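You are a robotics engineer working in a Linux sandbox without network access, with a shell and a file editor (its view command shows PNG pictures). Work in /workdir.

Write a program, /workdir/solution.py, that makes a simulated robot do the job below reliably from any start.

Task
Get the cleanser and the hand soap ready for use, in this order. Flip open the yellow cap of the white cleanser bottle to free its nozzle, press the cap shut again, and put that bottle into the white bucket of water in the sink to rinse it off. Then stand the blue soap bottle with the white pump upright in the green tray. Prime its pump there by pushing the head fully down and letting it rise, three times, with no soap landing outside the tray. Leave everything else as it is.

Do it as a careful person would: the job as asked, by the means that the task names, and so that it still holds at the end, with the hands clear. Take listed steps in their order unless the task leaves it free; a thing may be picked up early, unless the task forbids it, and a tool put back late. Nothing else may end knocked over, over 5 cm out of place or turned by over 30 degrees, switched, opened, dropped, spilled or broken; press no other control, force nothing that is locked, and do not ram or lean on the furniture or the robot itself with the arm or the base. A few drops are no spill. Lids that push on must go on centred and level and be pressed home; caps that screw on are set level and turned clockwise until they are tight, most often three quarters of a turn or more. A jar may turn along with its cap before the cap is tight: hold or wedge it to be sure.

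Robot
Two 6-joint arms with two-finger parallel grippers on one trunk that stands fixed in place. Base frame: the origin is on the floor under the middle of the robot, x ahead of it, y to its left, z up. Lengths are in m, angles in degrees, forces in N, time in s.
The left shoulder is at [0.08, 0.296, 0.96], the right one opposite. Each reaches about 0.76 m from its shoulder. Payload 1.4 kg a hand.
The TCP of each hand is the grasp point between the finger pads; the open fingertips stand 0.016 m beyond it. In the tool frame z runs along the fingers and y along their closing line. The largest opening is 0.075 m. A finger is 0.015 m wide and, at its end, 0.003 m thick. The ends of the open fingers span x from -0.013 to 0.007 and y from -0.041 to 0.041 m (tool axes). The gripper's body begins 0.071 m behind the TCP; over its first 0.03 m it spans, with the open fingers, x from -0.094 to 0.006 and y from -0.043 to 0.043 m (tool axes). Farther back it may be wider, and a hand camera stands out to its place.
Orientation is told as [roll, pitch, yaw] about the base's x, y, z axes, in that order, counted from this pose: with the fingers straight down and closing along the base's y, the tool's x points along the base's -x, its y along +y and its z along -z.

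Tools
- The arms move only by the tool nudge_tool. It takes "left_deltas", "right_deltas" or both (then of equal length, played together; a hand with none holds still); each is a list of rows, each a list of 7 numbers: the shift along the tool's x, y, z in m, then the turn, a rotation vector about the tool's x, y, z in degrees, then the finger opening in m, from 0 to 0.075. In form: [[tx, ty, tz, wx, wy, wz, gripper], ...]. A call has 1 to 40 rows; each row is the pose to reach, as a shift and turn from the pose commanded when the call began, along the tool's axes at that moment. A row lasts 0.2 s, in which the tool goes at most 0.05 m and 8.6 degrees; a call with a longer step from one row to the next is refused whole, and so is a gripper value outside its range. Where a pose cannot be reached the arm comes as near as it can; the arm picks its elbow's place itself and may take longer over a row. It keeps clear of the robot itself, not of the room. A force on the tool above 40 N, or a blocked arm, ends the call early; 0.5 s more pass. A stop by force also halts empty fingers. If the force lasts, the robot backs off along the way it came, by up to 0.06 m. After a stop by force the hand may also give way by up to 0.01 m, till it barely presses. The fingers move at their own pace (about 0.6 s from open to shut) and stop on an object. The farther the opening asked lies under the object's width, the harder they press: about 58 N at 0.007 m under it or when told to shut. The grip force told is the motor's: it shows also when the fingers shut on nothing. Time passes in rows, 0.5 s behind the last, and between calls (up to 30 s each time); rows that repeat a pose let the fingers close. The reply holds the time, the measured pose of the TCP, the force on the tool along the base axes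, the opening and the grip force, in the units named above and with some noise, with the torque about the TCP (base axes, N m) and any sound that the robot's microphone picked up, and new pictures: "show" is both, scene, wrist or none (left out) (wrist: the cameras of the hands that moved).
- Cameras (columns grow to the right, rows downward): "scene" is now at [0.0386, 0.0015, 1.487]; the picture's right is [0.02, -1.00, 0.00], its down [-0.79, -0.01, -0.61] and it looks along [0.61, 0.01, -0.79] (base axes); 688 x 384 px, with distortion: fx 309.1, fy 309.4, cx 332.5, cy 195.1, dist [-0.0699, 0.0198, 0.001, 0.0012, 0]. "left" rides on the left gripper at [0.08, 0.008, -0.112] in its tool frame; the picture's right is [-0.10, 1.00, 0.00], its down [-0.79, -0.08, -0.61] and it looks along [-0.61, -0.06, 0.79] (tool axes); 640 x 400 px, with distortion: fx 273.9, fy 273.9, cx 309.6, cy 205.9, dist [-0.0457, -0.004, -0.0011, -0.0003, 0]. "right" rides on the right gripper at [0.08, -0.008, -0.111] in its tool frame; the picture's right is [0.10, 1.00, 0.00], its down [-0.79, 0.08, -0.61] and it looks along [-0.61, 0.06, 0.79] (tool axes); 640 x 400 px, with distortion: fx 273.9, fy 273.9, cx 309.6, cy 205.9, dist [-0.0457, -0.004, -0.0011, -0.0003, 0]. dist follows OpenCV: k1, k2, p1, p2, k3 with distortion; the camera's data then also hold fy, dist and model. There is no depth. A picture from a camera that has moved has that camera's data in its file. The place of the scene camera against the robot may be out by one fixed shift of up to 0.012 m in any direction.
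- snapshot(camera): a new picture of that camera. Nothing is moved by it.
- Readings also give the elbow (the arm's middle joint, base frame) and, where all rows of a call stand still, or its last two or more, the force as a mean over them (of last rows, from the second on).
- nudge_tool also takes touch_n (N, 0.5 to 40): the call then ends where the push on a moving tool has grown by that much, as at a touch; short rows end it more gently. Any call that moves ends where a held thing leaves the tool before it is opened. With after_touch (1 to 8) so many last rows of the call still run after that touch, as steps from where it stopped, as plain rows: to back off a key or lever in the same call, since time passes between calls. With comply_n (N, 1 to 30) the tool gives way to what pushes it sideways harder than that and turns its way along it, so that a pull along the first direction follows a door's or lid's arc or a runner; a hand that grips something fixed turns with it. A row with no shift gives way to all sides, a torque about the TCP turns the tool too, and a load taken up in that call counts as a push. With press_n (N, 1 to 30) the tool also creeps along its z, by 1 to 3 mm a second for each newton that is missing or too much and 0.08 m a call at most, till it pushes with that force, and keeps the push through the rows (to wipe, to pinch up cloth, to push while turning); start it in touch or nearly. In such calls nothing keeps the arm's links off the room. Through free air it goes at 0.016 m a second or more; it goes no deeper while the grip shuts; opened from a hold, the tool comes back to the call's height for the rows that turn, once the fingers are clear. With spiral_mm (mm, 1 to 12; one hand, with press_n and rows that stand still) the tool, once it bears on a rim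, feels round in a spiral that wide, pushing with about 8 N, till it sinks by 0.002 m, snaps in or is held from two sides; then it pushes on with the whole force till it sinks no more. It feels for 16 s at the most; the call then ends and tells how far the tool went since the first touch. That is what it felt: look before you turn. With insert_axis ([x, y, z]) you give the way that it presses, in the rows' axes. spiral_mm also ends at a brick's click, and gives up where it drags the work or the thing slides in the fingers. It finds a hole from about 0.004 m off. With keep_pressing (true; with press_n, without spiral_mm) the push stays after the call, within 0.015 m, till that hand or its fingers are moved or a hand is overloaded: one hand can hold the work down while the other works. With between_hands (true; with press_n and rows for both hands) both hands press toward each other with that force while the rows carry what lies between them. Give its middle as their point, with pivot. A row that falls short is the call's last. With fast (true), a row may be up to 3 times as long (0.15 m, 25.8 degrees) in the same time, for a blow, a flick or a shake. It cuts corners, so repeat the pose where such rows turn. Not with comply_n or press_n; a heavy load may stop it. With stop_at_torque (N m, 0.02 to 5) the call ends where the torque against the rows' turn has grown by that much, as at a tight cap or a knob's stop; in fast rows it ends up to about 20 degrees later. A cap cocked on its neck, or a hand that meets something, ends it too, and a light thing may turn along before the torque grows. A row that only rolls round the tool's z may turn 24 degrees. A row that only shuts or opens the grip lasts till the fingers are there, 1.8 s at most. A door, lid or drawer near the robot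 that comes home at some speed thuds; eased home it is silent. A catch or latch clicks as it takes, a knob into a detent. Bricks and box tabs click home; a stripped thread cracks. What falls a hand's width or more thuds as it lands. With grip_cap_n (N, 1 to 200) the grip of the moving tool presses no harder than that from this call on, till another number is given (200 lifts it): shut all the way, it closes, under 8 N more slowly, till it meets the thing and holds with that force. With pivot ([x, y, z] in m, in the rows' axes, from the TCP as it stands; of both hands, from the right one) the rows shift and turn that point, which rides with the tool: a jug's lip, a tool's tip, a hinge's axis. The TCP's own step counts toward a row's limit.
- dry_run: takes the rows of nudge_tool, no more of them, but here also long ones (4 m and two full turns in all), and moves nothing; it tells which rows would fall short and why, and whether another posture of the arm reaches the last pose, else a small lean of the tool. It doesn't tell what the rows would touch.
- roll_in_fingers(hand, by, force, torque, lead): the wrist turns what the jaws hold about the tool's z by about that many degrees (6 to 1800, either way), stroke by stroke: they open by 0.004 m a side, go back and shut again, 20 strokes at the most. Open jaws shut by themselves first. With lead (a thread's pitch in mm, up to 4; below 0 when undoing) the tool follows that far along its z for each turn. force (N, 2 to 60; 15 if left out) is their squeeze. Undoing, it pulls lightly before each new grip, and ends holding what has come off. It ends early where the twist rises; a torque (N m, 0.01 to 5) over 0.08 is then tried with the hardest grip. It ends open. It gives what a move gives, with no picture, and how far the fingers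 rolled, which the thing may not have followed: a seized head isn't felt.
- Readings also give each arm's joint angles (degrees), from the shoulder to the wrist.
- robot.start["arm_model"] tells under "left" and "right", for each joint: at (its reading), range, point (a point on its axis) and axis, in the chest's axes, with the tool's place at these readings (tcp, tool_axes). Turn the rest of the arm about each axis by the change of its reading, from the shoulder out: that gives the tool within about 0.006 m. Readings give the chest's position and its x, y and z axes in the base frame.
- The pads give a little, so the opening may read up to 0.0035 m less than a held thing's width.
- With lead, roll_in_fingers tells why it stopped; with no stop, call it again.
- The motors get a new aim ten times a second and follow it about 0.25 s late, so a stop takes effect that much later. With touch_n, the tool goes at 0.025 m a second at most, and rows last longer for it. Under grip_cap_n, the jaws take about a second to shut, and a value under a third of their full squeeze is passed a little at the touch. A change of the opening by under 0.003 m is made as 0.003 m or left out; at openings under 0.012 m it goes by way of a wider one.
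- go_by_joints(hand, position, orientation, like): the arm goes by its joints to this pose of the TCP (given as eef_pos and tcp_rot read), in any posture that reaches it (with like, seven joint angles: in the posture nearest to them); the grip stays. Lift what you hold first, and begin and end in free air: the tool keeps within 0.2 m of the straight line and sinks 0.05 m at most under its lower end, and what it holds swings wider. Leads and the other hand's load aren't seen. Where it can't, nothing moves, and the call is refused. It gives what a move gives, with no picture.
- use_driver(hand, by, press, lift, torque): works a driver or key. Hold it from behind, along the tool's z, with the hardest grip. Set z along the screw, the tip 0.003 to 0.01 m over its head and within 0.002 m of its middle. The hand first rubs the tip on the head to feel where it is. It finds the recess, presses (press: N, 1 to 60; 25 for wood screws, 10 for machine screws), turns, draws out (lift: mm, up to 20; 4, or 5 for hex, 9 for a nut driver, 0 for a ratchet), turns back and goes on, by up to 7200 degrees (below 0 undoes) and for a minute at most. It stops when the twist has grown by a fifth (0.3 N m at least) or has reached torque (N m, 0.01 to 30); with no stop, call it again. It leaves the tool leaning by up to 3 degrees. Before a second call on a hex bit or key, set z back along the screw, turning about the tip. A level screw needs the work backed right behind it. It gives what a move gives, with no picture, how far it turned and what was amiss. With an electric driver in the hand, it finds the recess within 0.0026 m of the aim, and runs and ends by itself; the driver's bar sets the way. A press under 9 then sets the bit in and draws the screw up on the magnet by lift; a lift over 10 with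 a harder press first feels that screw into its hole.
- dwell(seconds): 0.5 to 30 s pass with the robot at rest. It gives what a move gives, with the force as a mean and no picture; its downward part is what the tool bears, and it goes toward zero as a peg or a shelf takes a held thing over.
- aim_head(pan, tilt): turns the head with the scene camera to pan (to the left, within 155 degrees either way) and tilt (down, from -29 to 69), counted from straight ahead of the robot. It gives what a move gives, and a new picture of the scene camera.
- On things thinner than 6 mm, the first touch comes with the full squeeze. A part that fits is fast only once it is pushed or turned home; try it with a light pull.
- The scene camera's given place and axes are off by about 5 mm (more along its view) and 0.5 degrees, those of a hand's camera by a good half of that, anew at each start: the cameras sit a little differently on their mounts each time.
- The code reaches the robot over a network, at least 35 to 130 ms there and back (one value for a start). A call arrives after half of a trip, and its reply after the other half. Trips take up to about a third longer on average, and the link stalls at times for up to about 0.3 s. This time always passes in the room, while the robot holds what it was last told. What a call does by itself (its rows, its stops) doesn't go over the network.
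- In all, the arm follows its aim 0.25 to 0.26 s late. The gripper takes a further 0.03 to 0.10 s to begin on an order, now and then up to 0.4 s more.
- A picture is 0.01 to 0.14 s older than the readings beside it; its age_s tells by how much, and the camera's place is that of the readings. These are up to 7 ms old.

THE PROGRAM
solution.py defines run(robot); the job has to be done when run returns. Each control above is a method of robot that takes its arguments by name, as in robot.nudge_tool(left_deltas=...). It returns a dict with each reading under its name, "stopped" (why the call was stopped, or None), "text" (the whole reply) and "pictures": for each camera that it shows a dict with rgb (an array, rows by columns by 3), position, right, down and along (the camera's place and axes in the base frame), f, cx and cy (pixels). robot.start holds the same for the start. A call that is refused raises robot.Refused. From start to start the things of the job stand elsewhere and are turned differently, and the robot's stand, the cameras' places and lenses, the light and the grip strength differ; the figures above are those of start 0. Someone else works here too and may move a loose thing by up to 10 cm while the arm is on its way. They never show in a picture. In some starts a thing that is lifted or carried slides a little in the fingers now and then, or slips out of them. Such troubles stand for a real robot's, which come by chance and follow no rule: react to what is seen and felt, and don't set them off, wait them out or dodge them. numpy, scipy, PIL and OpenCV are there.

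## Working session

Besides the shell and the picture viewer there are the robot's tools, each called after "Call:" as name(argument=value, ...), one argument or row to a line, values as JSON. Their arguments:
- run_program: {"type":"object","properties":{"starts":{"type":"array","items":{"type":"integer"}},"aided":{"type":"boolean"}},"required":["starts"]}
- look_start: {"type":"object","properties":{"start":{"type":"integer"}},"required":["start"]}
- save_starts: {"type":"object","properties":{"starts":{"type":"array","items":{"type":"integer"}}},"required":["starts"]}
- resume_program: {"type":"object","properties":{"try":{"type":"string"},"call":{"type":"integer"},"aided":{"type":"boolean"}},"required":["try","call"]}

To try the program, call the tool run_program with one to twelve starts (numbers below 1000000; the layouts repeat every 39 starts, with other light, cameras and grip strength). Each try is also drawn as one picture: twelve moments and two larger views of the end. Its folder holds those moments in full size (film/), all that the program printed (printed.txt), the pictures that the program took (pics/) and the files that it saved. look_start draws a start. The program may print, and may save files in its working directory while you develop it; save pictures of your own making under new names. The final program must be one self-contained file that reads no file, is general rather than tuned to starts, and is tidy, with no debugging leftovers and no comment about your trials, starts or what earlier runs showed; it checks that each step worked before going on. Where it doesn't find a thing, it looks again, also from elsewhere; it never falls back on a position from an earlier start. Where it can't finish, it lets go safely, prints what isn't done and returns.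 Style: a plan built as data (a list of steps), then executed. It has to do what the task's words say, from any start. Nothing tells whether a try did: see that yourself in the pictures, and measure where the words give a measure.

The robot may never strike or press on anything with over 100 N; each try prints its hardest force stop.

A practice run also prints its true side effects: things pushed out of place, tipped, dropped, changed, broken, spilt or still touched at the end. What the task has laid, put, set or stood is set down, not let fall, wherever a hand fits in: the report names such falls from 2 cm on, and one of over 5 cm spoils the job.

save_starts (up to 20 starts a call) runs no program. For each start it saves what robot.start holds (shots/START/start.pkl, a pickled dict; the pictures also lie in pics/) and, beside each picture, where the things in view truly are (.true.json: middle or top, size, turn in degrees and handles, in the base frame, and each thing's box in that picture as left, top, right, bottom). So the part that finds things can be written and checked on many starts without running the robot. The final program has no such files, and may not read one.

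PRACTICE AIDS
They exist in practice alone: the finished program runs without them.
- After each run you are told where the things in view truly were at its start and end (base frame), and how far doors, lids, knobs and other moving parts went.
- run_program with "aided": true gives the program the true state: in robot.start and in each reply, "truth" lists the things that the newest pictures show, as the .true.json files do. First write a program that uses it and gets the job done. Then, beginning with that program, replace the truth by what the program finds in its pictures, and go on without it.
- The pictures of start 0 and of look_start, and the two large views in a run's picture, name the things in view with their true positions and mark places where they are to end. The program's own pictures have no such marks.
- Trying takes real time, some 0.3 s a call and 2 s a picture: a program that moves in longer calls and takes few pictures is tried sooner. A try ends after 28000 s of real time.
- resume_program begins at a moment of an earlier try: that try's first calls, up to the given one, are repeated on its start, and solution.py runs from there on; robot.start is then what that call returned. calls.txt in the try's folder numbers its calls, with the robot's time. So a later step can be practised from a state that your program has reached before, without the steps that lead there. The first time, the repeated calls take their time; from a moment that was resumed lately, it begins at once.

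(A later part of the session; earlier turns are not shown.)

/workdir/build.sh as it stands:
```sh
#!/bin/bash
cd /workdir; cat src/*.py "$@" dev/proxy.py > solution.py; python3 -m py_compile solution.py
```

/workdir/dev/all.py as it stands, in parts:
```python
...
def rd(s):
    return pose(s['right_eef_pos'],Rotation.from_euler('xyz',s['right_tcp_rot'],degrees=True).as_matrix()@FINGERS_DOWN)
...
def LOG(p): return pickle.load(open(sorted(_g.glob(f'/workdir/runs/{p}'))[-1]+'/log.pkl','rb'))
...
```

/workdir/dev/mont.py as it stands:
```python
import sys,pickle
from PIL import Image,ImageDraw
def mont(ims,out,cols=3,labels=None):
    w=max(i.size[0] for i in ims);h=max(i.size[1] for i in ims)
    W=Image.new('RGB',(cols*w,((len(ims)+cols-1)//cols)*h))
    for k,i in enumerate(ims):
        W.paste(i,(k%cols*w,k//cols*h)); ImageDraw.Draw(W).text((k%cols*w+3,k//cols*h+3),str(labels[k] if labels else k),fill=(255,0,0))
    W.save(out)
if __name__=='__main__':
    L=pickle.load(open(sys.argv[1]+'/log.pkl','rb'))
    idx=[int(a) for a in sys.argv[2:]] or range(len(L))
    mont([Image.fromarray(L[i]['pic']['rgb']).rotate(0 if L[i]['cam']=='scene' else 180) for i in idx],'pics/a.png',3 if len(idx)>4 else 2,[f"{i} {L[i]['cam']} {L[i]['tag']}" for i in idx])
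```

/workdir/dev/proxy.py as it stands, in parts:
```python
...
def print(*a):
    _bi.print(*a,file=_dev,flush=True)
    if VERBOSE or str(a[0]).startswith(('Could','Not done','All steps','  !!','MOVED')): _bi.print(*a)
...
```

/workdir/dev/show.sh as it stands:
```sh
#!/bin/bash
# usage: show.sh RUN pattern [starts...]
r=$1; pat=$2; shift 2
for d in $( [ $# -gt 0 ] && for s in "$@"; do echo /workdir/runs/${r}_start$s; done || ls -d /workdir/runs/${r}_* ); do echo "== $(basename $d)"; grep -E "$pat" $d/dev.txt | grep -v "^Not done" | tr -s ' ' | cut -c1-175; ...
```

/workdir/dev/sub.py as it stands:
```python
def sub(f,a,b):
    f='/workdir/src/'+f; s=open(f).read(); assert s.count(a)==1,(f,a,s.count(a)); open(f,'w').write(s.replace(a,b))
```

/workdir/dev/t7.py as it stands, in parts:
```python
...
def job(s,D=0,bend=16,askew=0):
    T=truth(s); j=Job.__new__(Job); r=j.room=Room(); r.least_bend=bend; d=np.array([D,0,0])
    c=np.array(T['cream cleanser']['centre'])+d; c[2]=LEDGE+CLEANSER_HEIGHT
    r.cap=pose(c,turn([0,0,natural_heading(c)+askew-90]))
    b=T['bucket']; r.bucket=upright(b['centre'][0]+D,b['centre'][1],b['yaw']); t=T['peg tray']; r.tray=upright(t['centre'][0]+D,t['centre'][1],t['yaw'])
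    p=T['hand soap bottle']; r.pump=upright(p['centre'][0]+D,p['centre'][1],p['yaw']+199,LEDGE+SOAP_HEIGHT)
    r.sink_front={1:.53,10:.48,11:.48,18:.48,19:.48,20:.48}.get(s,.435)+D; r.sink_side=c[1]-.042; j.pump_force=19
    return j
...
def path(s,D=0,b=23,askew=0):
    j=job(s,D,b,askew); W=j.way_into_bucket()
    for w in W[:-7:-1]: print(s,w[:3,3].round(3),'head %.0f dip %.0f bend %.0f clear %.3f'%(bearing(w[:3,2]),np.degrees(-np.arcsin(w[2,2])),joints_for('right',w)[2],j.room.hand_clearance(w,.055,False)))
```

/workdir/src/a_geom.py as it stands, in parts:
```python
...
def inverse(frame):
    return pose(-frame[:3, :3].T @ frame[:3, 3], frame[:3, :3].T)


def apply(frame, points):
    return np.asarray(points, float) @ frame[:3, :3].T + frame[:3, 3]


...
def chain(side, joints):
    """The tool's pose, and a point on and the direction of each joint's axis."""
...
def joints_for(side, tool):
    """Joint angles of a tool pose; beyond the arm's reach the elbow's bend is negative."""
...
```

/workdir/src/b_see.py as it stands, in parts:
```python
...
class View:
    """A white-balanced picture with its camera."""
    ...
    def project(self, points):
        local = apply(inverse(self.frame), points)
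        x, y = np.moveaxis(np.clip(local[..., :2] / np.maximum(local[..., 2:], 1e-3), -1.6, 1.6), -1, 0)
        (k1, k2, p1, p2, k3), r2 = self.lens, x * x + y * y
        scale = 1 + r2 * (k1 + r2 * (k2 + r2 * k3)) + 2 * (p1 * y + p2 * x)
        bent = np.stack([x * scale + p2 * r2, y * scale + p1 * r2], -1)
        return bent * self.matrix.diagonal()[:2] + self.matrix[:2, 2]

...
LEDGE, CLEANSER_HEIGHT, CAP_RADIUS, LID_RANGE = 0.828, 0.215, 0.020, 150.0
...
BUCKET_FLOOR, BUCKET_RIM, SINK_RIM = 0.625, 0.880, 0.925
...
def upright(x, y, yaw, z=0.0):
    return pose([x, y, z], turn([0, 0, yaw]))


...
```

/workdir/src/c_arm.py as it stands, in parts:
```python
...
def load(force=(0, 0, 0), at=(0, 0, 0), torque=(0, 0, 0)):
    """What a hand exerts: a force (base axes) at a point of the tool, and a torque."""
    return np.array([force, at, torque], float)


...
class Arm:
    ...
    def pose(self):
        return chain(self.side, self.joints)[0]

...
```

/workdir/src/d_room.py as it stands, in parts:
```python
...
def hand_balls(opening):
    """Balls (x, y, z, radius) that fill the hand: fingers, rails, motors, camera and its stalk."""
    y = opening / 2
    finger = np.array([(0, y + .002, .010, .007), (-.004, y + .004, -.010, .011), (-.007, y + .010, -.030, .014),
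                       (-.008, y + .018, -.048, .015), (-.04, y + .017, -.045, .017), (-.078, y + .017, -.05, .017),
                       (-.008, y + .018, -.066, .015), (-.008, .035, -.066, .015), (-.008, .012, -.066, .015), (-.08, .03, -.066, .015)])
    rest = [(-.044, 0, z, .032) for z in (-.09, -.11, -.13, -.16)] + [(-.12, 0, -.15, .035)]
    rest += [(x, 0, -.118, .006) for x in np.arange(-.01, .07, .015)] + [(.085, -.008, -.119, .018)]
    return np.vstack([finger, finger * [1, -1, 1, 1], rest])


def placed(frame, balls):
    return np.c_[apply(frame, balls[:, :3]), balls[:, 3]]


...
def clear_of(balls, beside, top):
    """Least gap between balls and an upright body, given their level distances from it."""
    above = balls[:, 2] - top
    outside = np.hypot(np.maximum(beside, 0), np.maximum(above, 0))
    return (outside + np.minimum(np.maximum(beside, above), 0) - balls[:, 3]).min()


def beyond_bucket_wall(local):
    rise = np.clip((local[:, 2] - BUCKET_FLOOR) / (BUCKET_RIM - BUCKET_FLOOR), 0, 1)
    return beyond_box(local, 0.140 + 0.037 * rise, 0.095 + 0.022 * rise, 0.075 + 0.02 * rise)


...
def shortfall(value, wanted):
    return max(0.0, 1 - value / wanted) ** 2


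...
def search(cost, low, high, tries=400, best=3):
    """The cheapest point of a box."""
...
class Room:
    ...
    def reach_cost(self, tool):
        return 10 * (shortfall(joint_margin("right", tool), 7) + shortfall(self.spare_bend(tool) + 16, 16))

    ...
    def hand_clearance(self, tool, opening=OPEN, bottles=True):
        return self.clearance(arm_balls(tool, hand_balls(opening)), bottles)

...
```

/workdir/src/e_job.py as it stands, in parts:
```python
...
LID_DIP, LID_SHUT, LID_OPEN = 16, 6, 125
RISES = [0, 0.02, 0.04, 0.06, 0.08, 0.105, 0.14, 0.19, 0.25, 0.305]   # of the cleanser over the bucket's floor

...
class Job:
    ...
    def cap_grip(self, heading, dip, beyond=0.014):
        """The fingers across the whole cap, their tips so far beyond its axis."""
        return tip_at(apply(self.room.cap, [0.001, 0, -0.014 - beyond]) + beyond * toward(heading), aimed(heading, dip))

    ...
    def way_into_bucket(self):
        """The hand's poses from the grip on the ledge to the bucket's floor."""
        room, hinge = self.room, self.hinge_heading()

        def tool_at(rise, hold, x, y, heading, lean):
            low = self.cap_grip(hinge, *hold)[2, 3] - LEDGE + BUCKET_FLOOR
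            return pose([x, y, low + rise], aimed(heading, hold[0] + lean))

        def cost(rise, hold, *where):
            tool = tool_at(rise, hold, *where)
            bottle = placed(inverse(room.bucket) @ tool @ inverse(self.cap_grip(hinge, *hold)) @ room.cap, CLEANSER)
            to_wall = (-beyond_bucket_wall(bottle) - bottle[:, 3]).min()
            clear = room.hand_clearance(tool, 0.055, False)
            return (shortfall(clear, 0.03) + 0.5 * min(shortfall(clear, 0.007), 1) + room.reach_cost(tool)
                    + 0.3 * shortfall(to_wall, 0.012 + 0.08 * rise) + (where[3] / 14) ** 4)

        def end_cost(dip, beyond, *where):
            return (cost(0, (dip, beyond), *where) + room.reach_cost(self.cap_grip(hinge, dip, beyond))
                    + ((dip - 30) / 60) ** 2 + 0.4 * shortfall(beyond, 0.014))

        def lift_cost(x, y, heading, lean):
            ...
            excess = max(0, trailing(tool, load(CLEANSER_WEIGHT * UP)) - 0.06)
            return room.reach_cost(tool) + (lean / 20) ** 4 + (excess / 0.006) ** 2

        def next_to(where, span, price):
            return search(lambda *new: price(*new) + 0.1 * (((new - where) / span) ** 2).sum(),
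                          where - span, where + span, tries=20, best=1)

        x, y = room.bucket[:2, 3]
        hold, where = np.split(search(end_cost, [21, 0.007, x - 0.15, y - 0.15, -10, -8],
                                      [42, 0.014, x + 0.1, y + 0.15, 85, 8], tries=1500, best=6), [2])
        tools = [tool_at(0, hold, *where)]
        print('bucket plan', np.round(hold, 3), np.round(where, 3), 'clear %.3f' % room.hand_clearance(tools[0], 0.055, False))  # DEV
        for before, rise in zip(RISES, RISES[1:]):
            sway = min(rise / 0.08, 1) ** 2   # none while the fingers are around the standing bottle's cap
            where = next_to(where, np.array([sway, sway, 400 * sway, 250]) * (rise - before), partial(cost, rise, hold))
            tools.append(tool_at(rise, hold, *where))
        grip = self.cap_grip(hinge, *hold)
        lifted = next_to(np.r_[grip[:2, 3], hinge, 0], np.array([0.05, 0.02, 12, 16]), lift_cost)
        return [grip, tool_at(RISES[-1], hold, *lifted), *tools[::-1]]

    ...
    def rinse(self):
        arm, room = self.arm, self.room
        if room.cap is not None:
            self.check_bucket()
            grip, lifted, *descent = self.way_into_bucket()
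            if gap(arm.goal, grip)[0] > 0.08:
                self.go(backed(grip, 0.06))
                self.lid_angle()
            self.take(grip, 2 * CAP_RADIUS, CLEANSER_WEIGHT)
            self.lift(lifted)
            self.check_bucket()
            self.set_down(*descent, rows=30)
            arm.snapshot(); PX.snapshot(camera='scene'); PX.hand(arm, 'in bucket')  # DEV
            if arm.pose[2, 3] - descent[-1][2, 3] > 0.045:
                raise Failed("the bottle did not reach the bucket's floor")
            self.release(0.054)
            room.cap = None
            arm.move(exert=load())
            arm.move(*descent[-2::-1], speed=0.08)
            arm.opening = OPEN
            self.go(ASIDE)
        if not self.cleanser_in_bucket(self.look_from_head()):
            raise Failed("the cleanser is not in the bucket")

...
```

Call:
resume_program(
  try="034_start79",
  call=89,
  aided=true,
)

```text
start 79: the program ran to its end; ended at 132 s after 30 calls; force stops 0; side effects: cream cleanser was let fall 4 cm into its place; picture: runs/035_start79/film.png
truly, at the start (base frame, m): cream cleanser flip lid middle [0.613, -0.207, 1.038], turned to -0.0 degrees (shut 0.0, open 150.0); cream cleanser middle [0.613, -0.207, 0.931], turned 10.0 degrees; bucket middle [0.753, 0.079, 0.751], turned -84.0 degrees; hand soap bottle middle [0.78, -0.218, 0.894], turned 119.0 degrees; hand soap pump middle [0.782, -0.22, 0.976], slid to -0.0 (shut 0.0, open 0.009); peg tray middle [0.571, -0.371, 0.934], turned -179.0 degrees; measuring cup middle [0.827, 0.412, 0.957], turned -63.0 degrees
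truly, at the end (base frame, m): cream cleanser flip lid middle [0.74, -0.041, 0.836], turned to -0.0 degrees (shut 0.0, open 150.0); cream cleanser middle [0.739, -0.04, 0.729], turned 20.0 degrees; bucket middle [0.731, 0.052, 0.751], turned -81.0 degrees; hand soap bottle middle [0.78, -0.218, 0.894], turned 119.0 degrees; hand soap pump middle [0.782, -0.22, 0.976], slid to -0.0 (shut 0.0, open 0.009); bucket handle middle [0.753, -0.083, 0.886], turned to -0.0 degrees (shut 0.0, open 164.0); swivel spout middle [0.914, 0.088, 1.019], turned to 35.5 degrees (shut -35.0, open 60.0); castile soap pump middle [0.946, -0.183, 0.98], slid to -0.0 (shut 0.0, open 0.009); cold tap handle middle [0.977, 0.075, 0.969], turned to 0.0 degrees (shut 0.0, open 80.0); hot tap handle middle [0.976, 0.188, 0.969], turned to 0.0 degrees (shut 0.0, open 80.0); measuring cup middle [0.827, 0.412, 0.957], turned -63.0 degrees; castile soap bottle middle [0.951, -0.184, 0.897], turned -90.0 degrees; silicone scrubber middle [0.984, 0.294, 0.935], turned -90.0 degrees; peg tray middle [0.571, -0.371, 0.934], turned -179.0 degrees; tall plastic cup middle [0.765, -0.134, 0.695], turned -90.0 degrees; outlet test button middle [0.763, 0.493, 1.168], slid to -0.0 (shut 0.0, open 0.002)
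truly, parts that move: cream cleanser flip lid turns from 0 (shut) to 150 (open) degrees: -0 at the start, -0 to 140.9 on the way, -0 at the end; hand soap pump slides from 0 (shut) to 9 (open) mm: -0 at the start, -0 to -0 on the way, -0 at the end; soil level dial turns from 0 (shut) to 114 (open) degrees: 76 at the start, 76 to 76 on the way, 76 at the end; swivel spout turns from -35 (shut) to 60 (open) degrees: 35.5 at the start, 35.5 to 35.5 on the way, 35.5 at the end; washer lid turns from 0 (shut) to 103 (open) degrees: -0 at the start, -0 to -0 on the way, -0 at the end; wash temperature dial turns from 0 (shut) to 114 (open) degrees: 76 at the start, 76 to 76 on the way, 76 at the end; bucket handle turns from 0 (shut) to 164 (open) degrees: -0 at the start, -0 to 26.3 on the way, -0 at the end; castile soap pump slides from 0 (shut) to 9 (open) mm: -0 at the start, -0 to -0 on the way, -0 at the end
[ -7.617   16.9136 -78.0926 152.8466 -34.9653  92.9083]
(np.float64(1.276525352978181), array([[ 0.7646,  0.381 ,  0.5198,  0.66  ],
       [ 0.625 , -0.2413, -0.7424,  0.13  ],
       [-0.1574,  0.8925, -0.4226,  0.97  ],
       [ 0.    ,  0.    ,  0.    ,  1.    ]]), -55, 25, 80, array([0.666 , 0.2612, 1.0119]))
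[ 0.736 -0.002  0.878] [6. 4. 6.] [0.761, 0.084, 0.751] -84.0 0 [0.764, -0.008, 0.729] -0.0
[ 0.735 -0.001  0.878] [-8. -5.  5.] [0.761, 0.084, 0.751] -84.0 0 [0.764, -0.008, 0.729] -0.0
[ 0.735 -0.001  0.879] [9. 5. 1.] [0.761, 0.084, 0.751] -84.0 0 [0.764, -0.008, 0.729] -0.0
[ 0.732 -0.     0.881] [16.  9. -2.] [0.761, 0.084, 0.751] -84.0 0 [0.764, -0.008, 0.729] -0.0
[ 0.723 -0.     0.877] [15.  8. -3.] [0.758, 0.081, 0.751] -86.0 0 [0.759, -0.012, 0.729] 0.0
[0.714 0.002 0.89 ] [11.  8. -4.] [0.756, 0.078, 0.751] -86.0 0 [0.755, -0.015, 0.729] 6.7
[0.707 0.003 0.906] [15. 11. -3.] [0.752, 0.073, 0.751] -86.0 0 [0.751, -0.019, 0.729] 12.7
[0.705 0.002 0.917] [-9. -2. -6.] [0.747, 0.068, 0.751] -85.0 0 [0.748, -0.024, 0.729] 17.9
[0.703 0.001 0.938] [ 9.  7. -5.] [0.739, 0.06, 0.751] -83.0 0 [0.744, -0.033, 0.729] 26.3
[ 0.704 -0.015  0.975] [ 1.  1. -2.] [0.731, 0.052, 0.751] -81.0 0 [0.739, -0.04, 0.729] -0.0
[ 0.706 -0.022  1.011] [15.  8.  3.] [0.731, 0.052, 0.751] -81.0 0 [0.739, -0.04, 0.729] -0.0
[ 0.701 -0.026  1.034] [16.  7.  3.] [0.731, 0.052, 0.751] -81.0 0 [0.739, -0.04, 0.729] -0.0
[ 0.696 -0.027  1.052] [14.  6.  3.] [0.731, 0.052, 0.751] -81.0 0 [0.739, -0.04, 0.729] -0.0
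[ 0.691 -0.027  1.075] [-7. -3. -4.] [0.731, 0.052, 0.751] -81.0 0 [0.739, -0.04, 0.729] -0.0
cpu 1
```

```bash
cd /workdir && python3 - <<'E'
import sys; sys.path.insert(0,'/workdir/dev')
from all import *
L=LOG('035_start79'); ims=[]
for i in (0,5,8):
    v=View(L[i]['pic']); u,w=v.project(np.array([.67,-.03,.92]))
    up=v.project(np.array([.67,-.03,.95]))-[u,w]
    im=Image.fromarray(np.clip(255*(v.rgb/255)**.55,0,255).astype(np.uint8)).crop((int(u-90),int(w-90),int(u+90),int(w+90))).resize((540,540),Image.BICUBIC).rotate(np.degrees(np.arctan2(up[0],-up[1])),Image.BICUBIC)
    ims.append(im)
mont(ims,'/workdir/pics/a.png',3,['0','5','8'])
E
```

```text
(no output)
```

View /workdir/pics/a.png

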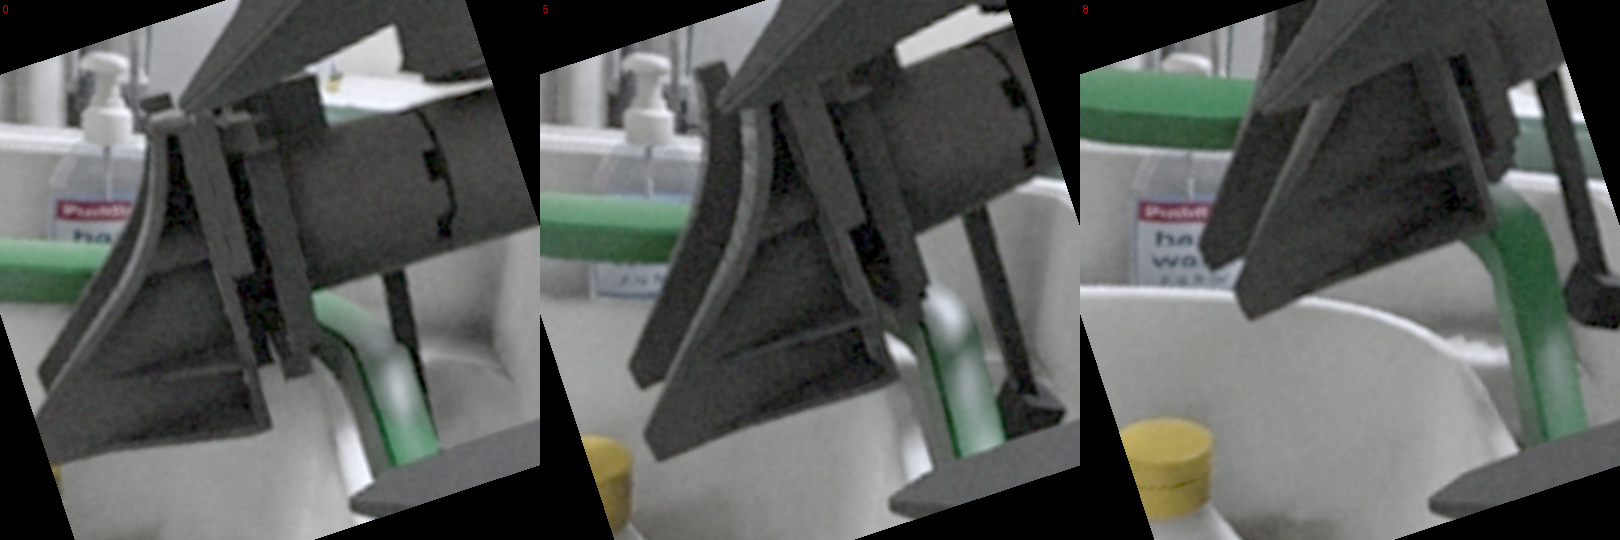

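```bash
cd /workdir && cat > dev/t12.py <<'E'
import sys; sys.path.insert(0,'/workdir/dev')
from all import *
import glob
def cases():
  for d in sorted(glob.glob('/workdir/runs/0[2-9]*')):
    try:
        off,mount,told,D,sh=pickle.load(open(d+'/cal.pkl','rb')); C=pickle.load(open(d+'/calls.pkl','rb'))
    except Exception: continue
    for n,name,kw,r in C:
        T={t['name']:t for t in r.get('truth') or []}
        if r['right_eef_pos'][2]<.91 and r['right_eef_pos'][0]>.5 and r['right_grasp_force']>20 and 'bucket' in T and 'cream cleanser' in T:
            F=chain('right',joints_for('right',rd(r))+off)[0]; b=T['bucket']; B=upright(b['centre'][0]+D[0],b['centre'][1]+D[1],b['yaw'])
            c=T['cream cleanser']['centre']; l=T.get('cream cleanser flip lid',{}).get('centre')
            yield d[-11:],F,B,c[2]-.729,D,l
def parts(o):
    y=o/2
    P={'finger':[(0,s*(y+.002),.010,.007) for s in(1,-1)]+[(.001,s*(y+t*.029*(.016-z)/.071),z,.005) for s in(1,-1) for t in(0.1,1) for z in np.linspace(0,-.052,7)],
    'plate':[(.001,yy,-.076,.005) for yy in np.linspace(-.038,.038,11)]+[(x,s*.038,-.076,.005) for s in(1,-1) for x in(-.007,-.015,-.023)],
    'motor':[(-.044,0,z,.03) for z in(-.09,-.11,-.13)],
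    'stalk':[(x,-.004,-.118,.005) for x in np.arange(-.01,.08,.005)]}
    return {k:np.array(v) for k,v in P.items()}
if __name__=='__main__':
  corners = np.array([[0.005, 0.147], [0.098, 0.143], [0.175, 0.078], [0.175, -0.078],[.098,-.143],[.005,-.147]])
  line=np.vstack([np.linspace(a,b,40) for a,b in zip(corners,corners[1:])]); HH=np.c_[line,.867+.137*line[:,0]]
  for d,F,B,h,D,l in cases():
    o=[]
    for k,b in parts(.043).items():
        L=placed(inverse(B)@F,b)
        o+=[(np.linalg.norm(L[:,None,:3]-HH,axis=2).min(1)-L[:,3]).min(),clear_of(L,abs(beyond_bucket_wall(L)-.005)-.005,BUCKET_RIM)]
    if h>.003 or min(o)<.008: print(d,'high %2.0f'%(h*1e3),'H/R finger,plate,motor,stalk',(np.array(o)*1e3).round().astype(int).reshape(-1,2).tolist(),'lid in tool',None if l is None else (apply(inverse(F),l+D)*1e3).round())
E
python3 dev/t12.py
```

```text
/022_start1 high 20 H/R finger,plate,motor,stalk [[30, 10], [10, -4], [26, 21], [12, 20]] lid in tool [ -6.   1. -11.]
022_start11 high 13 H/R finger,plate,motor,stalk [[32, 10], [12, -1], [29, 24], [13, 19]] lid in tool [  0.   2. -11.]
023_start49 high 27 H/R finger,plate,motor,stalk [[23, 16], [23, 21], [47, 48], [27, 29]] lid in tool [ 15.   2. -13.]
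023_start49 high 26 H/R finger,plate,motor,stalk [[52, 21], [36, 8], [54, 30], [19, 29]] lid in tool [  3. -12. -12.]
023_start57 high  1 H/R finger,plate,motor,stalk [[53, 19], [34, 1], [48, 17], [18, 21]] lid in tool [-1.  3. -2.]
023_start59 high 15 H/R finger,plate,motor,stalk [[26, 8], [18, 0], [28, 27], [15, 18]] lid in tool [ -3.   3. -12.]
023_start75 high  0 H/R finger,plate,motor,stalk [[54, 21], [33, 2], [44, 12], [22, 18]] lid in tool [-2. -1. -2.]
025_start49 high 33 H/R finger,plate,motor,stalk [[54, 24], [37, 9], [55, 30], [17, 26]] lid in tool [ -2. -12. -17.]
025_start75 high  0 H/R finger,plate,motor,stalk [[55, 21], [34, 2], [42, 11], [17, 16]] lid in tool [-5. -2. -5.]
028_start19 high 12 H/R finger,plate,motor,stalk [[26, 8], [13, -2], [24, 24], [16, 19]] lid in tool [-5. -1.  2.]
028_start49 high 25 H/R finger,plate,motor,stalk [[26, 14], [17, 4], [42, 27], [17, 30]] lid in tool [ -5.  -7. -10.]
030_start11 high 18 H/R finger,plate,motor,stalk [[26, 11], [14, 0], [26, 25], [15, 17]] lid in tool [-5.  0. -7.]
030_start16 high  1 H/R finger,plate,motor,stalk [[50, 16], [27, -4], [32, 6], [10, 20]] lid in tool [-6. -1.  1.]
030_start17 high  1 H/R finger,plate,motor,stalk [[62, 27], [41, 7], [45, 15], [17, 11]] lid in tool [-1.  3. -1.]
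/030_start2 high  0 H/R finger,plate,motor,stalk [[58, 23], [37, 5], [45, 15], [14, 14]] lid in tool [-2.  3. -7.]
031_start26 high  2 H/R finger,plate,motor,stalk [[56, 25], [35, 5], [44, 14], [18, 15]] lid in tool [-1. -2. -1.]
032_start31 high  0 H/R finger,plate,motor,stalk [[58, 25], [37, 5], [47, 16], [20, 15]] lid in tool [-5. -1.  3.]
032_start33 high 13 H/R finger,plate,motor,stalk [[28, 8], [19, 0], [27, 27], [14, 15]] lid in tool [  4.   2. -14.]
032_start37 high  1 H/R finger,plate,motor,stalk [[63, 22], [41, 3], [39, 9], [15, 10]] lid in tool [-2.  0. -2.]
032_start40 high 28 H/R finger,plate,motor,stalk [[25, 11], [12, -3], [32, 19], [14, 28]] lid in tool [-10.  -4.  -5.]
032_start98 high 22 H/R finger,plate,motor,stalk [[23, 10], [9, 7], [37, 33], [10, 19]] lid in tool [-6. -4. -8.]
034_start33 high 22 H/R finger,plate,motor,stalk [[23, 11], [12, 8], [41, 35], [2, 15]] lid in tool [ -4.  -1. -13.]
034_start50 high 24 H/R finger,plate,motor,stalk [[15, 3], [6, 8], [39, 35], [5, 19]] lid in tool [-6.  2. -6.]
034_start79 high 40 H/R finger,plate,motor,stalk [[19, 11], [8, 7], [35, 29], [5, 21]] lid in tool [-8. -4. -1.]
034_start88 high 30 H/R finger,plate,motor,stalk [[24, 13], [12, 8], [39, 33], [-1, 14]] lid in tool [ -5.  -4. -11.]
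034_start98 high 22 H/R finger,plate,motor,stalk [[48, 4], [30, -2], [44, 23], [1, 15]] lid in tool [-8.  1. -6.]
```

```bash
cd /workdir/dev && python3 - <<'E'
from sub import sub
s=open('../src/d_room.py').read()
a=s.index('    """Balls (x, y, z, radius)'); b=s.index('def placed')
s=s[:a]+'''    """Balls (x, y, z, radius) that fill the hand: fingers, back plate, motors, camera and its stalk."""
    y = opening / 2
    half = np.array([(0, y + .002, .010, .007), (-.004, y + .004, -.010, .011), (-.007, y + .010, -.030, .014),
                     (-.008, y + .018, -.048, .015), (-.04, y + .017, -.045, .017), (-.078, y + .017, -.05, .017),
                     (-.008, .03, -.066, .014), (-.008, .01, -.066, .014), (-.08, .03, -.066, .015),
                     *((0, across, -.075, .005) for across in (.005, .016, .027, .038))])
    middle = [(-.044, 0, z, .032) for z in (-.09, -.11, -.13, -.16)] + [(-.12, 0, -.15, .035)]
    middle += [(x, -.004, -.12, .005) for x in np.arange(-.01, .07, .01)] + [(.085, -.008, -.119, .018)]
    return np.vstack([half, half * [1, -1, 1, 1], middle])


'''+s[b:]
open('../src/d_room.py','w').write(s)
sub('e_job.py','0.5 * min(shortfall(clear, 0.007), 1)','shortfall(clear, 0.004)')
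sub('e_job.py','''        def end_cost(dip, beyond, *where):
            return (cost(0, (dip, beyond), *where) + room.reach_cost(self.cap_grip(hinge, dip, beyond))
                    + ((dip - 30) / 60) ** 2 + 0.4 * shortfall(beyond, 0.014))
''','''        def end_cost(rise, dip, beyond, *where):
            return (cost(rise, (dip, beyond), *where) + room.reach_cost(self.cap_grip(hinge, dip, beyond))
                    + 100 * rise + ((dip - 30) / 60) ** 2 + 0.4 * shortfall(beyond, 0.014))
''')
sub('e_job.py','''        hold, where = np.split(search(end_cost, [21, 0.007, x - 0.15, y - 0.15, -10, -8],
                                      [42, 0.014, x + 0.1, y + 0.15, 85, 8], tries=1500, best=6), [2])
        tools = [tool_at(0, hold, *where)]
        print('bucket plan', ''','''        (least,), hold, where = np.split(search(end_cost, [0, 21, 0.007, x - 0.12, y - 0.12, -10, -8],
                                                [0.04, 42, 0.014, x + 0.06, y + 0.06, 75, 8], 1500, 8), [1, 3])
        tools, rises = [tool_at(least, hold, *where)], RISES + least * (1 - RISES / RISES[-1])
        print('bucket plan', round(least, 3), ''')
sub('e_job.py','zip(RISES, RISES[1:])','zip(rises, rises[1:])')
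sub('e_job.py','min(rise / 0.08, 1)','min((rise - least) / 0.08, 1)')
sub('e_job.py','RISES = [0, 0.02, 0.04, 0.06, 0.08, 0.105, 0.14, 0.19, 0.25, 0.305]','RISES = np.array([0, 0.02, 0.04, 0.06, 0.08, 0.105, 0.14, 0.19, 0.25, 0.305])')
E
cat > t13.py <<'E'
from t7 import *
from multiprocessing import Pool
import io,contextlib
def f(a):
    o=io.StringIO(); t=time.process_time()
    with contextlib.redirect_stdout(o): j=job(*a); W=j.way_into_bucket()
    return f"{a} {o.getvalue().strip()[12:]} {[round(1e3*j.room.hand_clearance(w,.055,False)) for w in W[-2:-7:-1]]} {time.process_time()-t:.0f}s"
with Pool(4) as p:
    for r in p.map(f,[(s,D,b) for s in (1,20,11,10,19,33,22) for D,b in ((0,23),(.012,27),(.03,35))]): print(r)
E
nproc; OMP_NUM_THREADS=1 python3 t13.py
```

```text
2
(1, 0, 23) 0.027 [29.002  0.007] [ 0.721  0.003 32.495 -5.753] clear 0.003 [10, 20, 24, 31, 38] 2s
(1, 0.012, 27) 0.038 [32.453  0.007] [ 0.703  0.013 22.998 -6.378] clear 0.004 [14, 16, 19, 22, 25] 3s
(1, 0.03, 35) 0.04 [33.096  0.007] [ 0.699  0.017 27.775 -8.   ] clear -0.003 [1, 4, 9, 14, 17] 2s
(20, 0, 23) 0.0 [38.555  0.007] [ 0.674 -0.015 32.96  -0.093] clear 0.004 [4, 12, 26, 37, 48] 3s
(20, 0.012, 27) 0.005 [34.518  0.007] [ 0.69  -0.015 32.292 -0.339] clear 0.003 [2, 11, 25, 32, 47] 3s
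(20, 0.03, 35) 0.022 [29.41   0.007] [ 0.708 -0.005 30.384 -4.866] clear 0.002 [6, 17, 24, 30, 43] 3s
(11, 0, 23) 0.0 [41.578  0.008] [ 0.674 -0.015 33.293 -1.749] clear 0.005 [3, 12, 26, 40, 43] 3s
(11, 0.012, 27) 0.004 [39.113  0.007] [ 0.686 -0.01  29.07  -3.884] clear 0.003 [4, 15, 27, 38, 35] 3s
(11, 0.03, 35) 0.013 [30.833  0.007] [ 0.709 -0.01  28.242 -5.419] clear 0.001 [1, 13, 24, 30, 38] 2s
(10, 0, 23) 0.0 [28.095  0.012] [ 0.669  0.041  3.254 -0.334] clear 0.006 [8, 17, 20, 20, 24] 2s
(10, 0.012, 27) 0.0 [40.634  0.007] [ 0.686 -0.066 35.784 -1.163] clear 0.005 [3, 11, 26, 39, 49] 3s
(10, 0.03, 35) 0.012 [35.098  0.007] [ 0.695 -0.045  9.727 -2.037] clear 0.003 [10, 19, 22, 25, 28] 3s
(19, 0, 23) 0.0 [28.095  0.012] [ 0.669  0.041  3.254 -0.334] clear 0.006 [8, 17, 20, 20, 24] 2s
(19, 0.012, 27) 0.0 [42.     0.009] [ 0.686 -0.066 32.664 -2.209] clear 0.004 [3, 11, 26, 40, 43] 2s
(19, 0.03, 35) 0.011 [37.948  0.007] [ 0.695 -0.045  9.796 -4.765] clear 0.003 [10, 19, 22, 25, 26] 2s
(33, 0, 23) 0.0 [25.523  0.009] [ 0.654  0.105 57.522 -3.998] clear 0.011 [14, 19, 22, 23, 23] 2s
(33, 0.012, 27) 0.0 [42.     0.007] [ 0.619  0.044  5.999 -1.364] clear 0.006 [10, 14, 19, 26, 29] 2s
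(33, 0.03, 35) 0.0 [39.16   0.007] [ 0.655 -0.015 39.712 -0.177] clear 0.004 [3, 12, 26, 38, 53] 3s
(22, 0, 23) 0.0 [42.    0.01] [0.612 0.046 7.139 1.155] clear 0.017 [17, 19, 24, 28, 29] 3s
(22, 0.012, 27) 0.0 [36.415  0.011] [0.625 0.051 5.27  1.486] clear 0.014 [15, 18, 24, 28, 29] 2s
(22, 0.03, 35) 0.0 [35.464  0.011] [ 0.648  0.031 19.739  1.061] clear 0.010 [15, 25, 30, 30, 29] 3s
```

```bash
cd /workdir/dev && python3 - <<'E'
from sub import sub
sub('e_job.py','if arm.pose[2, 3] - descent[-1][2, 3] > 0.045:','if LEDGE + (arm.pose - grip)[2, 3] > BUCKET_FLOOR + 0.048:')
sub('e_job.py','''"""The hand's poses from the grip on the ledge to the bucket's floor."""''','''"""The hand's poses from the grip on the ledge to the bucket's floor, or as near as it fits in."""''')
E
cd ..; ./build.sh
```

```text
(no output)
```

Call:
run_program(
  starts=[98,79,50,33,88],
  aided=true,
)

```text
start 98: the program ran to its end; ended at 216 s after 171 calls; force stops 0; side effects: none; picture: runs/036_start98/film.png
truly, at the start (base frame, m): cream cleanser flip lid middle [0.668, -0.201, 1.038], turned to -0.0 degrees (shut 0.0, open 150.0); cream cleanser middle [0.668, -0.201, 0.931], turned 9.0 degrees; bucket middle [0.703, 0.079, 0.751], turned -84.0 degrees; hand soap bottle middle [0.799, -0.209, 0.894], turned 138.0 degrees; hand soap pump middle [0.802, -0.21, 0.976], slid to -0.0 (shut 0.0, open 0.009); peg tray middle [0.572, -0.362, 0.934], turned 169.0 degrees; soil level dial middle [0.631, -0.554, 1.024], turned to 76.0 degrees (shut 0.0, open 114.0)
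truly, at the end (base frame, m): cream cleanser flip lid middle [0.673, -0.02, 0.836], turned to -0.0 degrees (shut 0.0, open 150.0); cream cleanser middle [0.673, -0.019, 0.729], turned 40.0 degrees; bucket middle [0.704, 0.079, 0.751], turned -84.0 degrees; hand soap bottle middle [0.52, -0.359, 0.984], turned 144.0 degrees; hand soap pump middle [0.523, -0.36, 1.066], slid to -0.0 (shut 0.0, open 0.009); peg tray middle [0.572, -0.362, 0.934], turned 169.0 degrees; soil level dial middle [0.631, -0.554, 1.024], turned to 76.0 degrees (shut 0.0, open 114.0); washer lid middle [0.317, -0.811, 0.911], turned to -0.0 degrees (shut 0.0, open 103.0); wash temperature dial middle [0.631, -0.662, 1.024], turned to 76.0 degrees (shut 0.0, open 114.0)
truly, parts that move: cream cleanser flip lid turns from 0 (shut) to 150 (open) degrees: -0 at the start, -0 to 142 on the way, -0 at the end; hand soap pump slides from 0 (shut) to 9 (open) mm: -0 at the start, -0 to 9 on the way, -0 at the end; soil level dial turns from 0 (shut) to 114 (open) degrees: 76 at the start, 76 to 76 on the way, 76 at the end; wash temperature dial turns from 0 (shut) to 114 (open) degrees: 76 at the start, 76 to 76 on the way, 76 at the end; bucket handle turns from 0 (shut) to 164 (open) degrees: -0 at the start, -0 to -0 on the way, -0 at the end; washer lid turns from 0 (shut) to 103 (open) degrees: -0 at the start, -0 to -0 on the way, -0 at the end; swivel spout turns from -35 (shut) to 60 (open) degrees: 35.5 at the start, 35.5 to 35.5 on the way, 35.5 at the end; castile soap pump slides from 0 (shut) to 9 (open) mm: -0 at the start, -0 to -0 on the way, -0 at the end
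All steps are done.

start 79: the program ran to its end; ended at 221 s after 175 calls; force stops 0; side effects: cream cleanser was let fall 2 cm into its place; picture: runs/036_start79/film.png
truly, at the start (base frame, m): cream cleanser flip lid middle [0.613, -0.207, 1.038], turned to -0.0 degrees (shut 0.0, open 150.0); cream cleanser middle [0.613, -0.207, 0.931], turned 10.0 degrees; bucket middle [0.753, 0.079, 0.751], turned -84.0 degrees; hand soap bottle middle [0.78, -0.218, 0.894], turned 119.0 degrees; hand soap pump middle [0.782, -0.22, 0.976], slid to -0.0 (shut 0.0, open 0.009); peg tray middle [0.571, -0.371, 0.934], turned -179.0 degrees; measuring cup middle [0.827, 0.412, 0.957], turned -63.0 degrees
truly, at the end (base frame, m): cream cleanser flip lid middle [0.751, 0.0, 0.836], turned to -0.0 degrees (shut 0.0, open 150.0); cream cleanser middle [0.751, 0.001, 0.729], turned 37.0 degrees; bucket middle [0.753, 0.079, 0.751], turned -84.0 degrees; hand soap bottle middle [0.511, -0.369, 0.984], turned 142.0 degrees; hand soap pump middle [0.514, -0.37, 1.066], slid to -0.0 (shut 0.0, open 0.009); peg tray middle [0.571, -0.371, 0.934], turned -179.0 degrees; washer lid middle [0.367, -0.811, 0.911], turned to -0.0 degrees (shut 0.0, open 103.0); soil level dial middle [0.681, -0.554, 1.024], turned to 76.0 degrees (shut 0.0, open 114.0); wash temperature dial middle [0.681, -0.662, 1.024], turned to 76.0 degrees (shut 0.0, open 114.0)
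truly, parts that move: cream cleanser flip lid turns from 0 (shut) to 150 (open) degrees: -0 at the start, -0 to 143.4 on the way, -0 at the end; hand soap pump slides from 0 (shut) to 9 (open) mm: -0 at the start, -0 to 9 on the way, -0 at the end; soil level dial turns from 0 (shut) to 114 (open) degrees: 76 at the start, 76 to 76 on the way, 76 at the end; swivel spout turns from -35 (shut) to 60 (open) degrees: 35.5 at the start, 35.5 to 35.5 on the way, 35.5 at the end; washer lid turns from 0 (shut) to 103 (open) degrees: -0 at the start, -0 to -0 on the way, -0 at the end; wash temperature dial turns from 0 (shut) to 114 (open) degrees: 76 at the start, 76 to 76 on the way, 76 at the end; bucket handle turns from 0 (shut) to 164 (open) degrees: -0 at the start, -0 to -0 on the way, -0 at the end; castile soap pump slides from 0 (shut) to 9 (open) mm: -0 at the start, -0 to -0 on the way, -0 at the end
All steps are done.

start 50: the program ran to its end; ended at 224 s after 175 calls; force stops 0; side effects: none; picture: runs/036_start50/film.png
truly, at the start (base frame, m): cream cleanser flip lid middle [0.651, -0.22, 1.038], turned to -0.0 degrees (shut 0.0, open 150.0); cream cleanser middle [0.651, -0.22, 0.931], turned -12.0 degrees; bucket middle [0.703, 0.079, 0.751], turned -84.0 degrees; hand soap bottle middle [0.809, -0.2, 0.894], turned 101.0 degrees; hand soap pump middle [0.81, -0.203, 0.976], slid to -0.0 (shut 0.0, open 0.009); peg tray middle [0.55, -0.365, 0.934], turned 0.0 degrees; soil level dial middle [0.631, -0.554, 1.024], turned to 76.0 degrees (shut 0.0, open 114.0)
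truly, at the end (base frame, m): cream cleanser flip lid middle [0.68, -0.022, 0.836], turned to -0.0 degrees (shut 0.0, open 150.0); cream cleanser middle [0.68, -0.021, 0.729], turned 37.0 degrees; bucket middle [0.702, 0.079, 0.751], turned -84.0 degrees; hand soap bottle middle [0.508, -0.365, 0.984], turned 136.0 degrees; hand soap pump middle [0.511, -0.366, 1.066], slid to -0.0 (shut 0.0, open 0.009); peg tray middle [0.55, -0.365, 0.934], turned 0.0 degrees; soil level dial middle [0.631, -0.554, 1.024], turned to 76.0 degrees (shut 0.0, open 114.0); washer lid middle [0.317, -0.811, 0.911], turned to -0.0 degrees (shut 0.0, open 103.0); wash temperature dial middle [0.631, -0.662, 1.024], turned to 76.0 degrees (shut 0.0, open 114.0)
truly, parts that move: cream cleanser flip lid turns from 0 (shut) to 150 (open) degrees: -0 at the start, -0 to 143.7 on the way, -0 at the end; hand soap pump slides from 0 (shut) to 9 (open) mm: -0 at the start, -0 to 9 on the way, -0 at the end; soil level dial turns from 0 (shut) to 114 (open) degrees: 76 at the start, 76 to 76 on the way, 76 at the end; outlet test button slides from 0 (shut) to 2 (open) mm: -0 at the start, -0 to -0 on the way, -0 at the end; outlet reset button slides from 0 (shut) to 2 (open) mm: -0 at the start, -0 to -0 on the way, -0 at the end; wash temperature dial turns from 0 (shut) to 114 (open) degrees: 76 at the start, 76 to 76 on the way, 76 at the end; bucket handle turns from 0 (shut) to 164 (open) degrees: -0 at the start, -0 to -0 on the way, -0 at the end; washer lid turns from 0 (shut) to 103 (open) degrees: -0 at the start, -0 to -0 on the way, -0 at the end
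All steps are done.

start 33: the program ran to its end; ended at 235 s after 182 calls; force stops 0; side effects: none; picture: runs/036_start33/film.png
truly, at the start (base frame, m): cream cleanser flip lid middle [0.62, -0.207, 1.038], turned to -0.0 degrees (shut 0.0, open 150.0); cream cleanser middle [0.62, -0.207, 0.931], turned 22.0 degrees; bucket middle [0.653, 0.079, 0.751], turned -84.0 degrees; hand soap bottle middle [0.727, -0.198, 0.894], turned 96.0 degrees; hand soap pump middle [0.728, -0.201, 0.976], slid to -0.0 (shut 0.0, open 0.009); peg tray middle [0.5, -0.365, 0.934], turned 0.0 degrees; bucket handle middle [0.667, -0.056, 0.886], turned to -0.0 degrees (shut 0.0, open 164.0); tall plastic cup middle [0.665, -0.132, 0.695], turned -90.0 degrees; soil level dial middle [0.581, -0.554, 1.024], turned to 76.0 degrees (shut 0.0, open 114.0)
truly, at the end (base frame, m): cream cleanser flip lid middle [0.625, -0.02, 0.836], turned to -0.0 degrees (shut 0.0, open 150.0); cream cleanser middle [0.624, -0.02, 0.729], turned 42.0 degrees; bucket middle [0.652, 0.078, 0.751], turned -83.0 degrees; hand soap bottle middle [0.477, -0.356, 0.984], turned 135.0 degrees; peg tray top [0.5, -0.365, 0.918], turned 0.0 degrees; hand soap pump middle [0.48, -0.357, 1.066], slid to -0.0 (shut 0.0, open 0.009); peg tray middle [0.5, -0.365, 0.934], turned 0.0 degrees; soil level dial middle [0.581, -0.554, 1.024], turned to 76.0 degrees (shut 0.0, open 114.0); wash temperature dial middle [0.581, -0.662, 1.024], turned to 76.0 degrees (shut 0.0, open 114.0); washer lid middle [0.267, -0.811, 0.911], turned to -0.0 degrees (shut 0.0, open 103.0)
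truly, parts that move: cream cleanser flip lid turns from 0 (shut) to 150 (open) degrees: -0 at the start, -0 to 143.5 on the way, -0 at the end; hand soap pump slides from 0 (shut) to 9 (open) mm: -0 at the start, -0 to 9 on the way, -0 at the end; bucket handle turns from 0 (shut) to 164 (open) degrees: -0 at the start, -0 to -0 on the way, -0 at the end; soil level dial turns from 0 (shut) to 114 (open) degrees: 76 at the start, 76 to 76 on the way, 76 at the end; swivel spout turns from -35 (shut) to 60 (open) degrees: 35.5 at the start, 35.5 to 35.5 on the way, 35.5 at the end; wash temperature dial turns from 0 (shut) to 114 (open) degrees: 76 at the start, 76 to 76 on the way, 76 at the end; washer lid turns from 0 (shut) to 103 (open) degrees: -0 at the start, -0 to -0 on the way, -0 at the end; washer cycle dial turns from 0 (shut) to 225 (open) degrees: 0 at the start, 0 to 0 on the way, 0 at the end
All steps are done.

start 88: the program ran to its end; ended at 235 s after 187 calls; force stops 0; side effects: cream cleanser was let fall 2 cm into its place; picture: runs/036_start88/film.png
truly, at the start (base frame, m): cream cleanser flip lid middle [0.647, -0.259, 1.038], turned to -0.0 degrees (shut 0.0, open 150.0); cream cleanser middle [0.647, -0.259, 0.931], turned -139.0 degrees; bucket middle [0.703, 0.029, 0.751], turned -84.0 degrees; hand soap bottle middle [0.756, -0.249, 0.894], turned 172.0 degrees; hand soap pump middle [0.759, -0.248, 0.976], slid to -0.0 (shut 0.0, open 0.009); peg tray middle [0.505, -0.404, 0.934], turned 171.0 degrees
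truly, at the end (base frame, m): cream cleanser flip lid middle [0.692, -0.061, 0.836], turned to -0.0 degrees (shut 0.0, open 150.0); cream cleanser middle [0.692, -0.061, 0.729], turned -151.0 degrees; bucket middle [0.701, 0.028, 0.751], turned -84.0 degrees; hand soap bottle middle [0.479, -0.409, 0.984], turned 152.0 degrees; peg tray top [0.505, -0.404, 0.918], turned 171.0 degrees; hand soap pump middle [0.482, -0.409, 1.066], slid to -0.0 (shut 0.0, open 0.009); peg tray middle [0.505, -0.404, 0.934], turned 171.0 degrees; soil level dial middle [0.631, -0.604, 1.024], turned to 76.0 degrees (shut 0.0, open 114.0); washer lid middle [0.317, -0.861, 0.911], turned to -0.0 degrees (shut 0.0, open 103.0); wash temperature dial middle [0.631, -0.712, 1.024], turned to 76.0 degrees (shut 0.0, open 114.0)
truly, parts that move: cream cleanser flip lid turns from 0 (shut) to 150 (open) degrees: -0 at the start, -0 to 145.3 on the way, -0 at the end; hand soap pump slides from 0 (shut) to 9 (open) mm: -0 at the start, -0 to 9 on the way, -0 at the end; outlet test button slides from 0 (shut) to 2 (open) mm: -0 at the start, -0 to -0 on the way, -0 at the end; soil level dial turns from 0 (shut) to 114 (open) degrees: 76 at the start, 76 to 76 on the way, 76 at the end; bucket handle turns from 0 (shut) to 164 (open) degrees: -0 at the start, -0 to -0 on the way, -0 at the end; wash temperature dial turns from 0 (shut) to 114 (open) degrees: 76 at the start, 76 to 76 on the way, 76 at the end; washer lid turns from 0 (shut) to 103 (open) degrees: -0 at the start, -0 to -0 on the way, -0 at the end; swivel spout turns from -35 (shut) to 60 (open) degrees: 35.5 at the start, 35.5 to 35.5 on the way, 35.5 at the end
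All steps are done.
```

```bash
cd /workdir && dev/show.sh 036 'bucket plan|in bucket' | cut -c1-160; python3 dev/t12.py | grep 036
```

```text
== 036_start33
bucket plan 0.0 [38.16 0.007] [ 0.653 -0.012 34.259 0.118] clear 0.004
 T 90 lid -0.0 [0.622, -0.016, 0.74] 43.0 2 in bucket at [ 0.653 -0.008 0.841] err [0. 3.7 8.3] lag 0.021 w 0.0427 [0.652, 0.079, 0.751]
== 036_start50
bucket plan 0.0 [38.767 0.007] [ 0.672 -0.016 33.288 -0.449] clear 0.004
 T 88 lid 0.3 [0.676, -0.017, 0.736] 38.0 3 in bucket at [ 0.674 -0.012 0.843] err [2.6 3.2 9.4] lag 0.023 w 0.0425 [0.702, 0.079, 0.751]
== 036_start79
bucket plan 0.011 [31.441 0.007] [ 0.721 -0.01 31.565 -5.883] clear 0.002
 T 87 lid 0.1 [0.739, -0.002, 0.754] 37.0 7 in bucket at [ 0.723 -0.005 0.857] err [ 2. 4.4 13.8] lag 0.025 w 0.0429 [0.753, 0.079, 0.751]
== 036_start88
bucket plan 0.01 [34.269 0.007] [ 0.71 -0.063 31.531 -3.752] clear 0.002
 T 109 lid -0.0 [0.684, -0.063, 0.754] -152.0 5 in bucket at [ 0.712 -0.059 0.855] err [ 2. 3.7 13.9] lag 0.020 w 0.0429 [0.702, 0.029, 0.751]
== 036_start98
bucket plan 0.0 [37.417 0.007] [ 0.679 -0.017 35.15 0.815] clear 0.004
 T 86 lid 0.1 [0.672, -0.016, 0.732] 41.0 2 in bucket at [ 0.678 -0.014 0.839] err [-0.9 2.9 5.8] lag 0.019 w 0.0427 [0.702, 0.079, 0.751]
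036_start33 high 11 H/R finger,plate,motor,stalk [[27, 14], [18, 6], [34, 32], [14, 17]] lid in tool [-1. -0. -8.]
036_start50 high  7 H/R finger,plate,motor,stalk [[23, 12], [14, 5], [33, 31], [18, 21]] lid in tool [-0.  1. -1.]
036_start79 high 25 H/R finger,plate,motor,stalk [[24, 11], [11, 1], [27, 27], [16, 19]] lid in tool [-4.  1.  0.]
036_start88 high 25 H/R finger,plate,motor,stalk [[20, 15], [14, 9], [34, 34], [16, 18]] lid in tool [-1.  0. -7.]
036_start98 high  3 H/R finger,plate,motor,stalk [[26, 12], [16, 3], [31, 30], [16, 19]] lid in tool [-0.  0. -1.]
```

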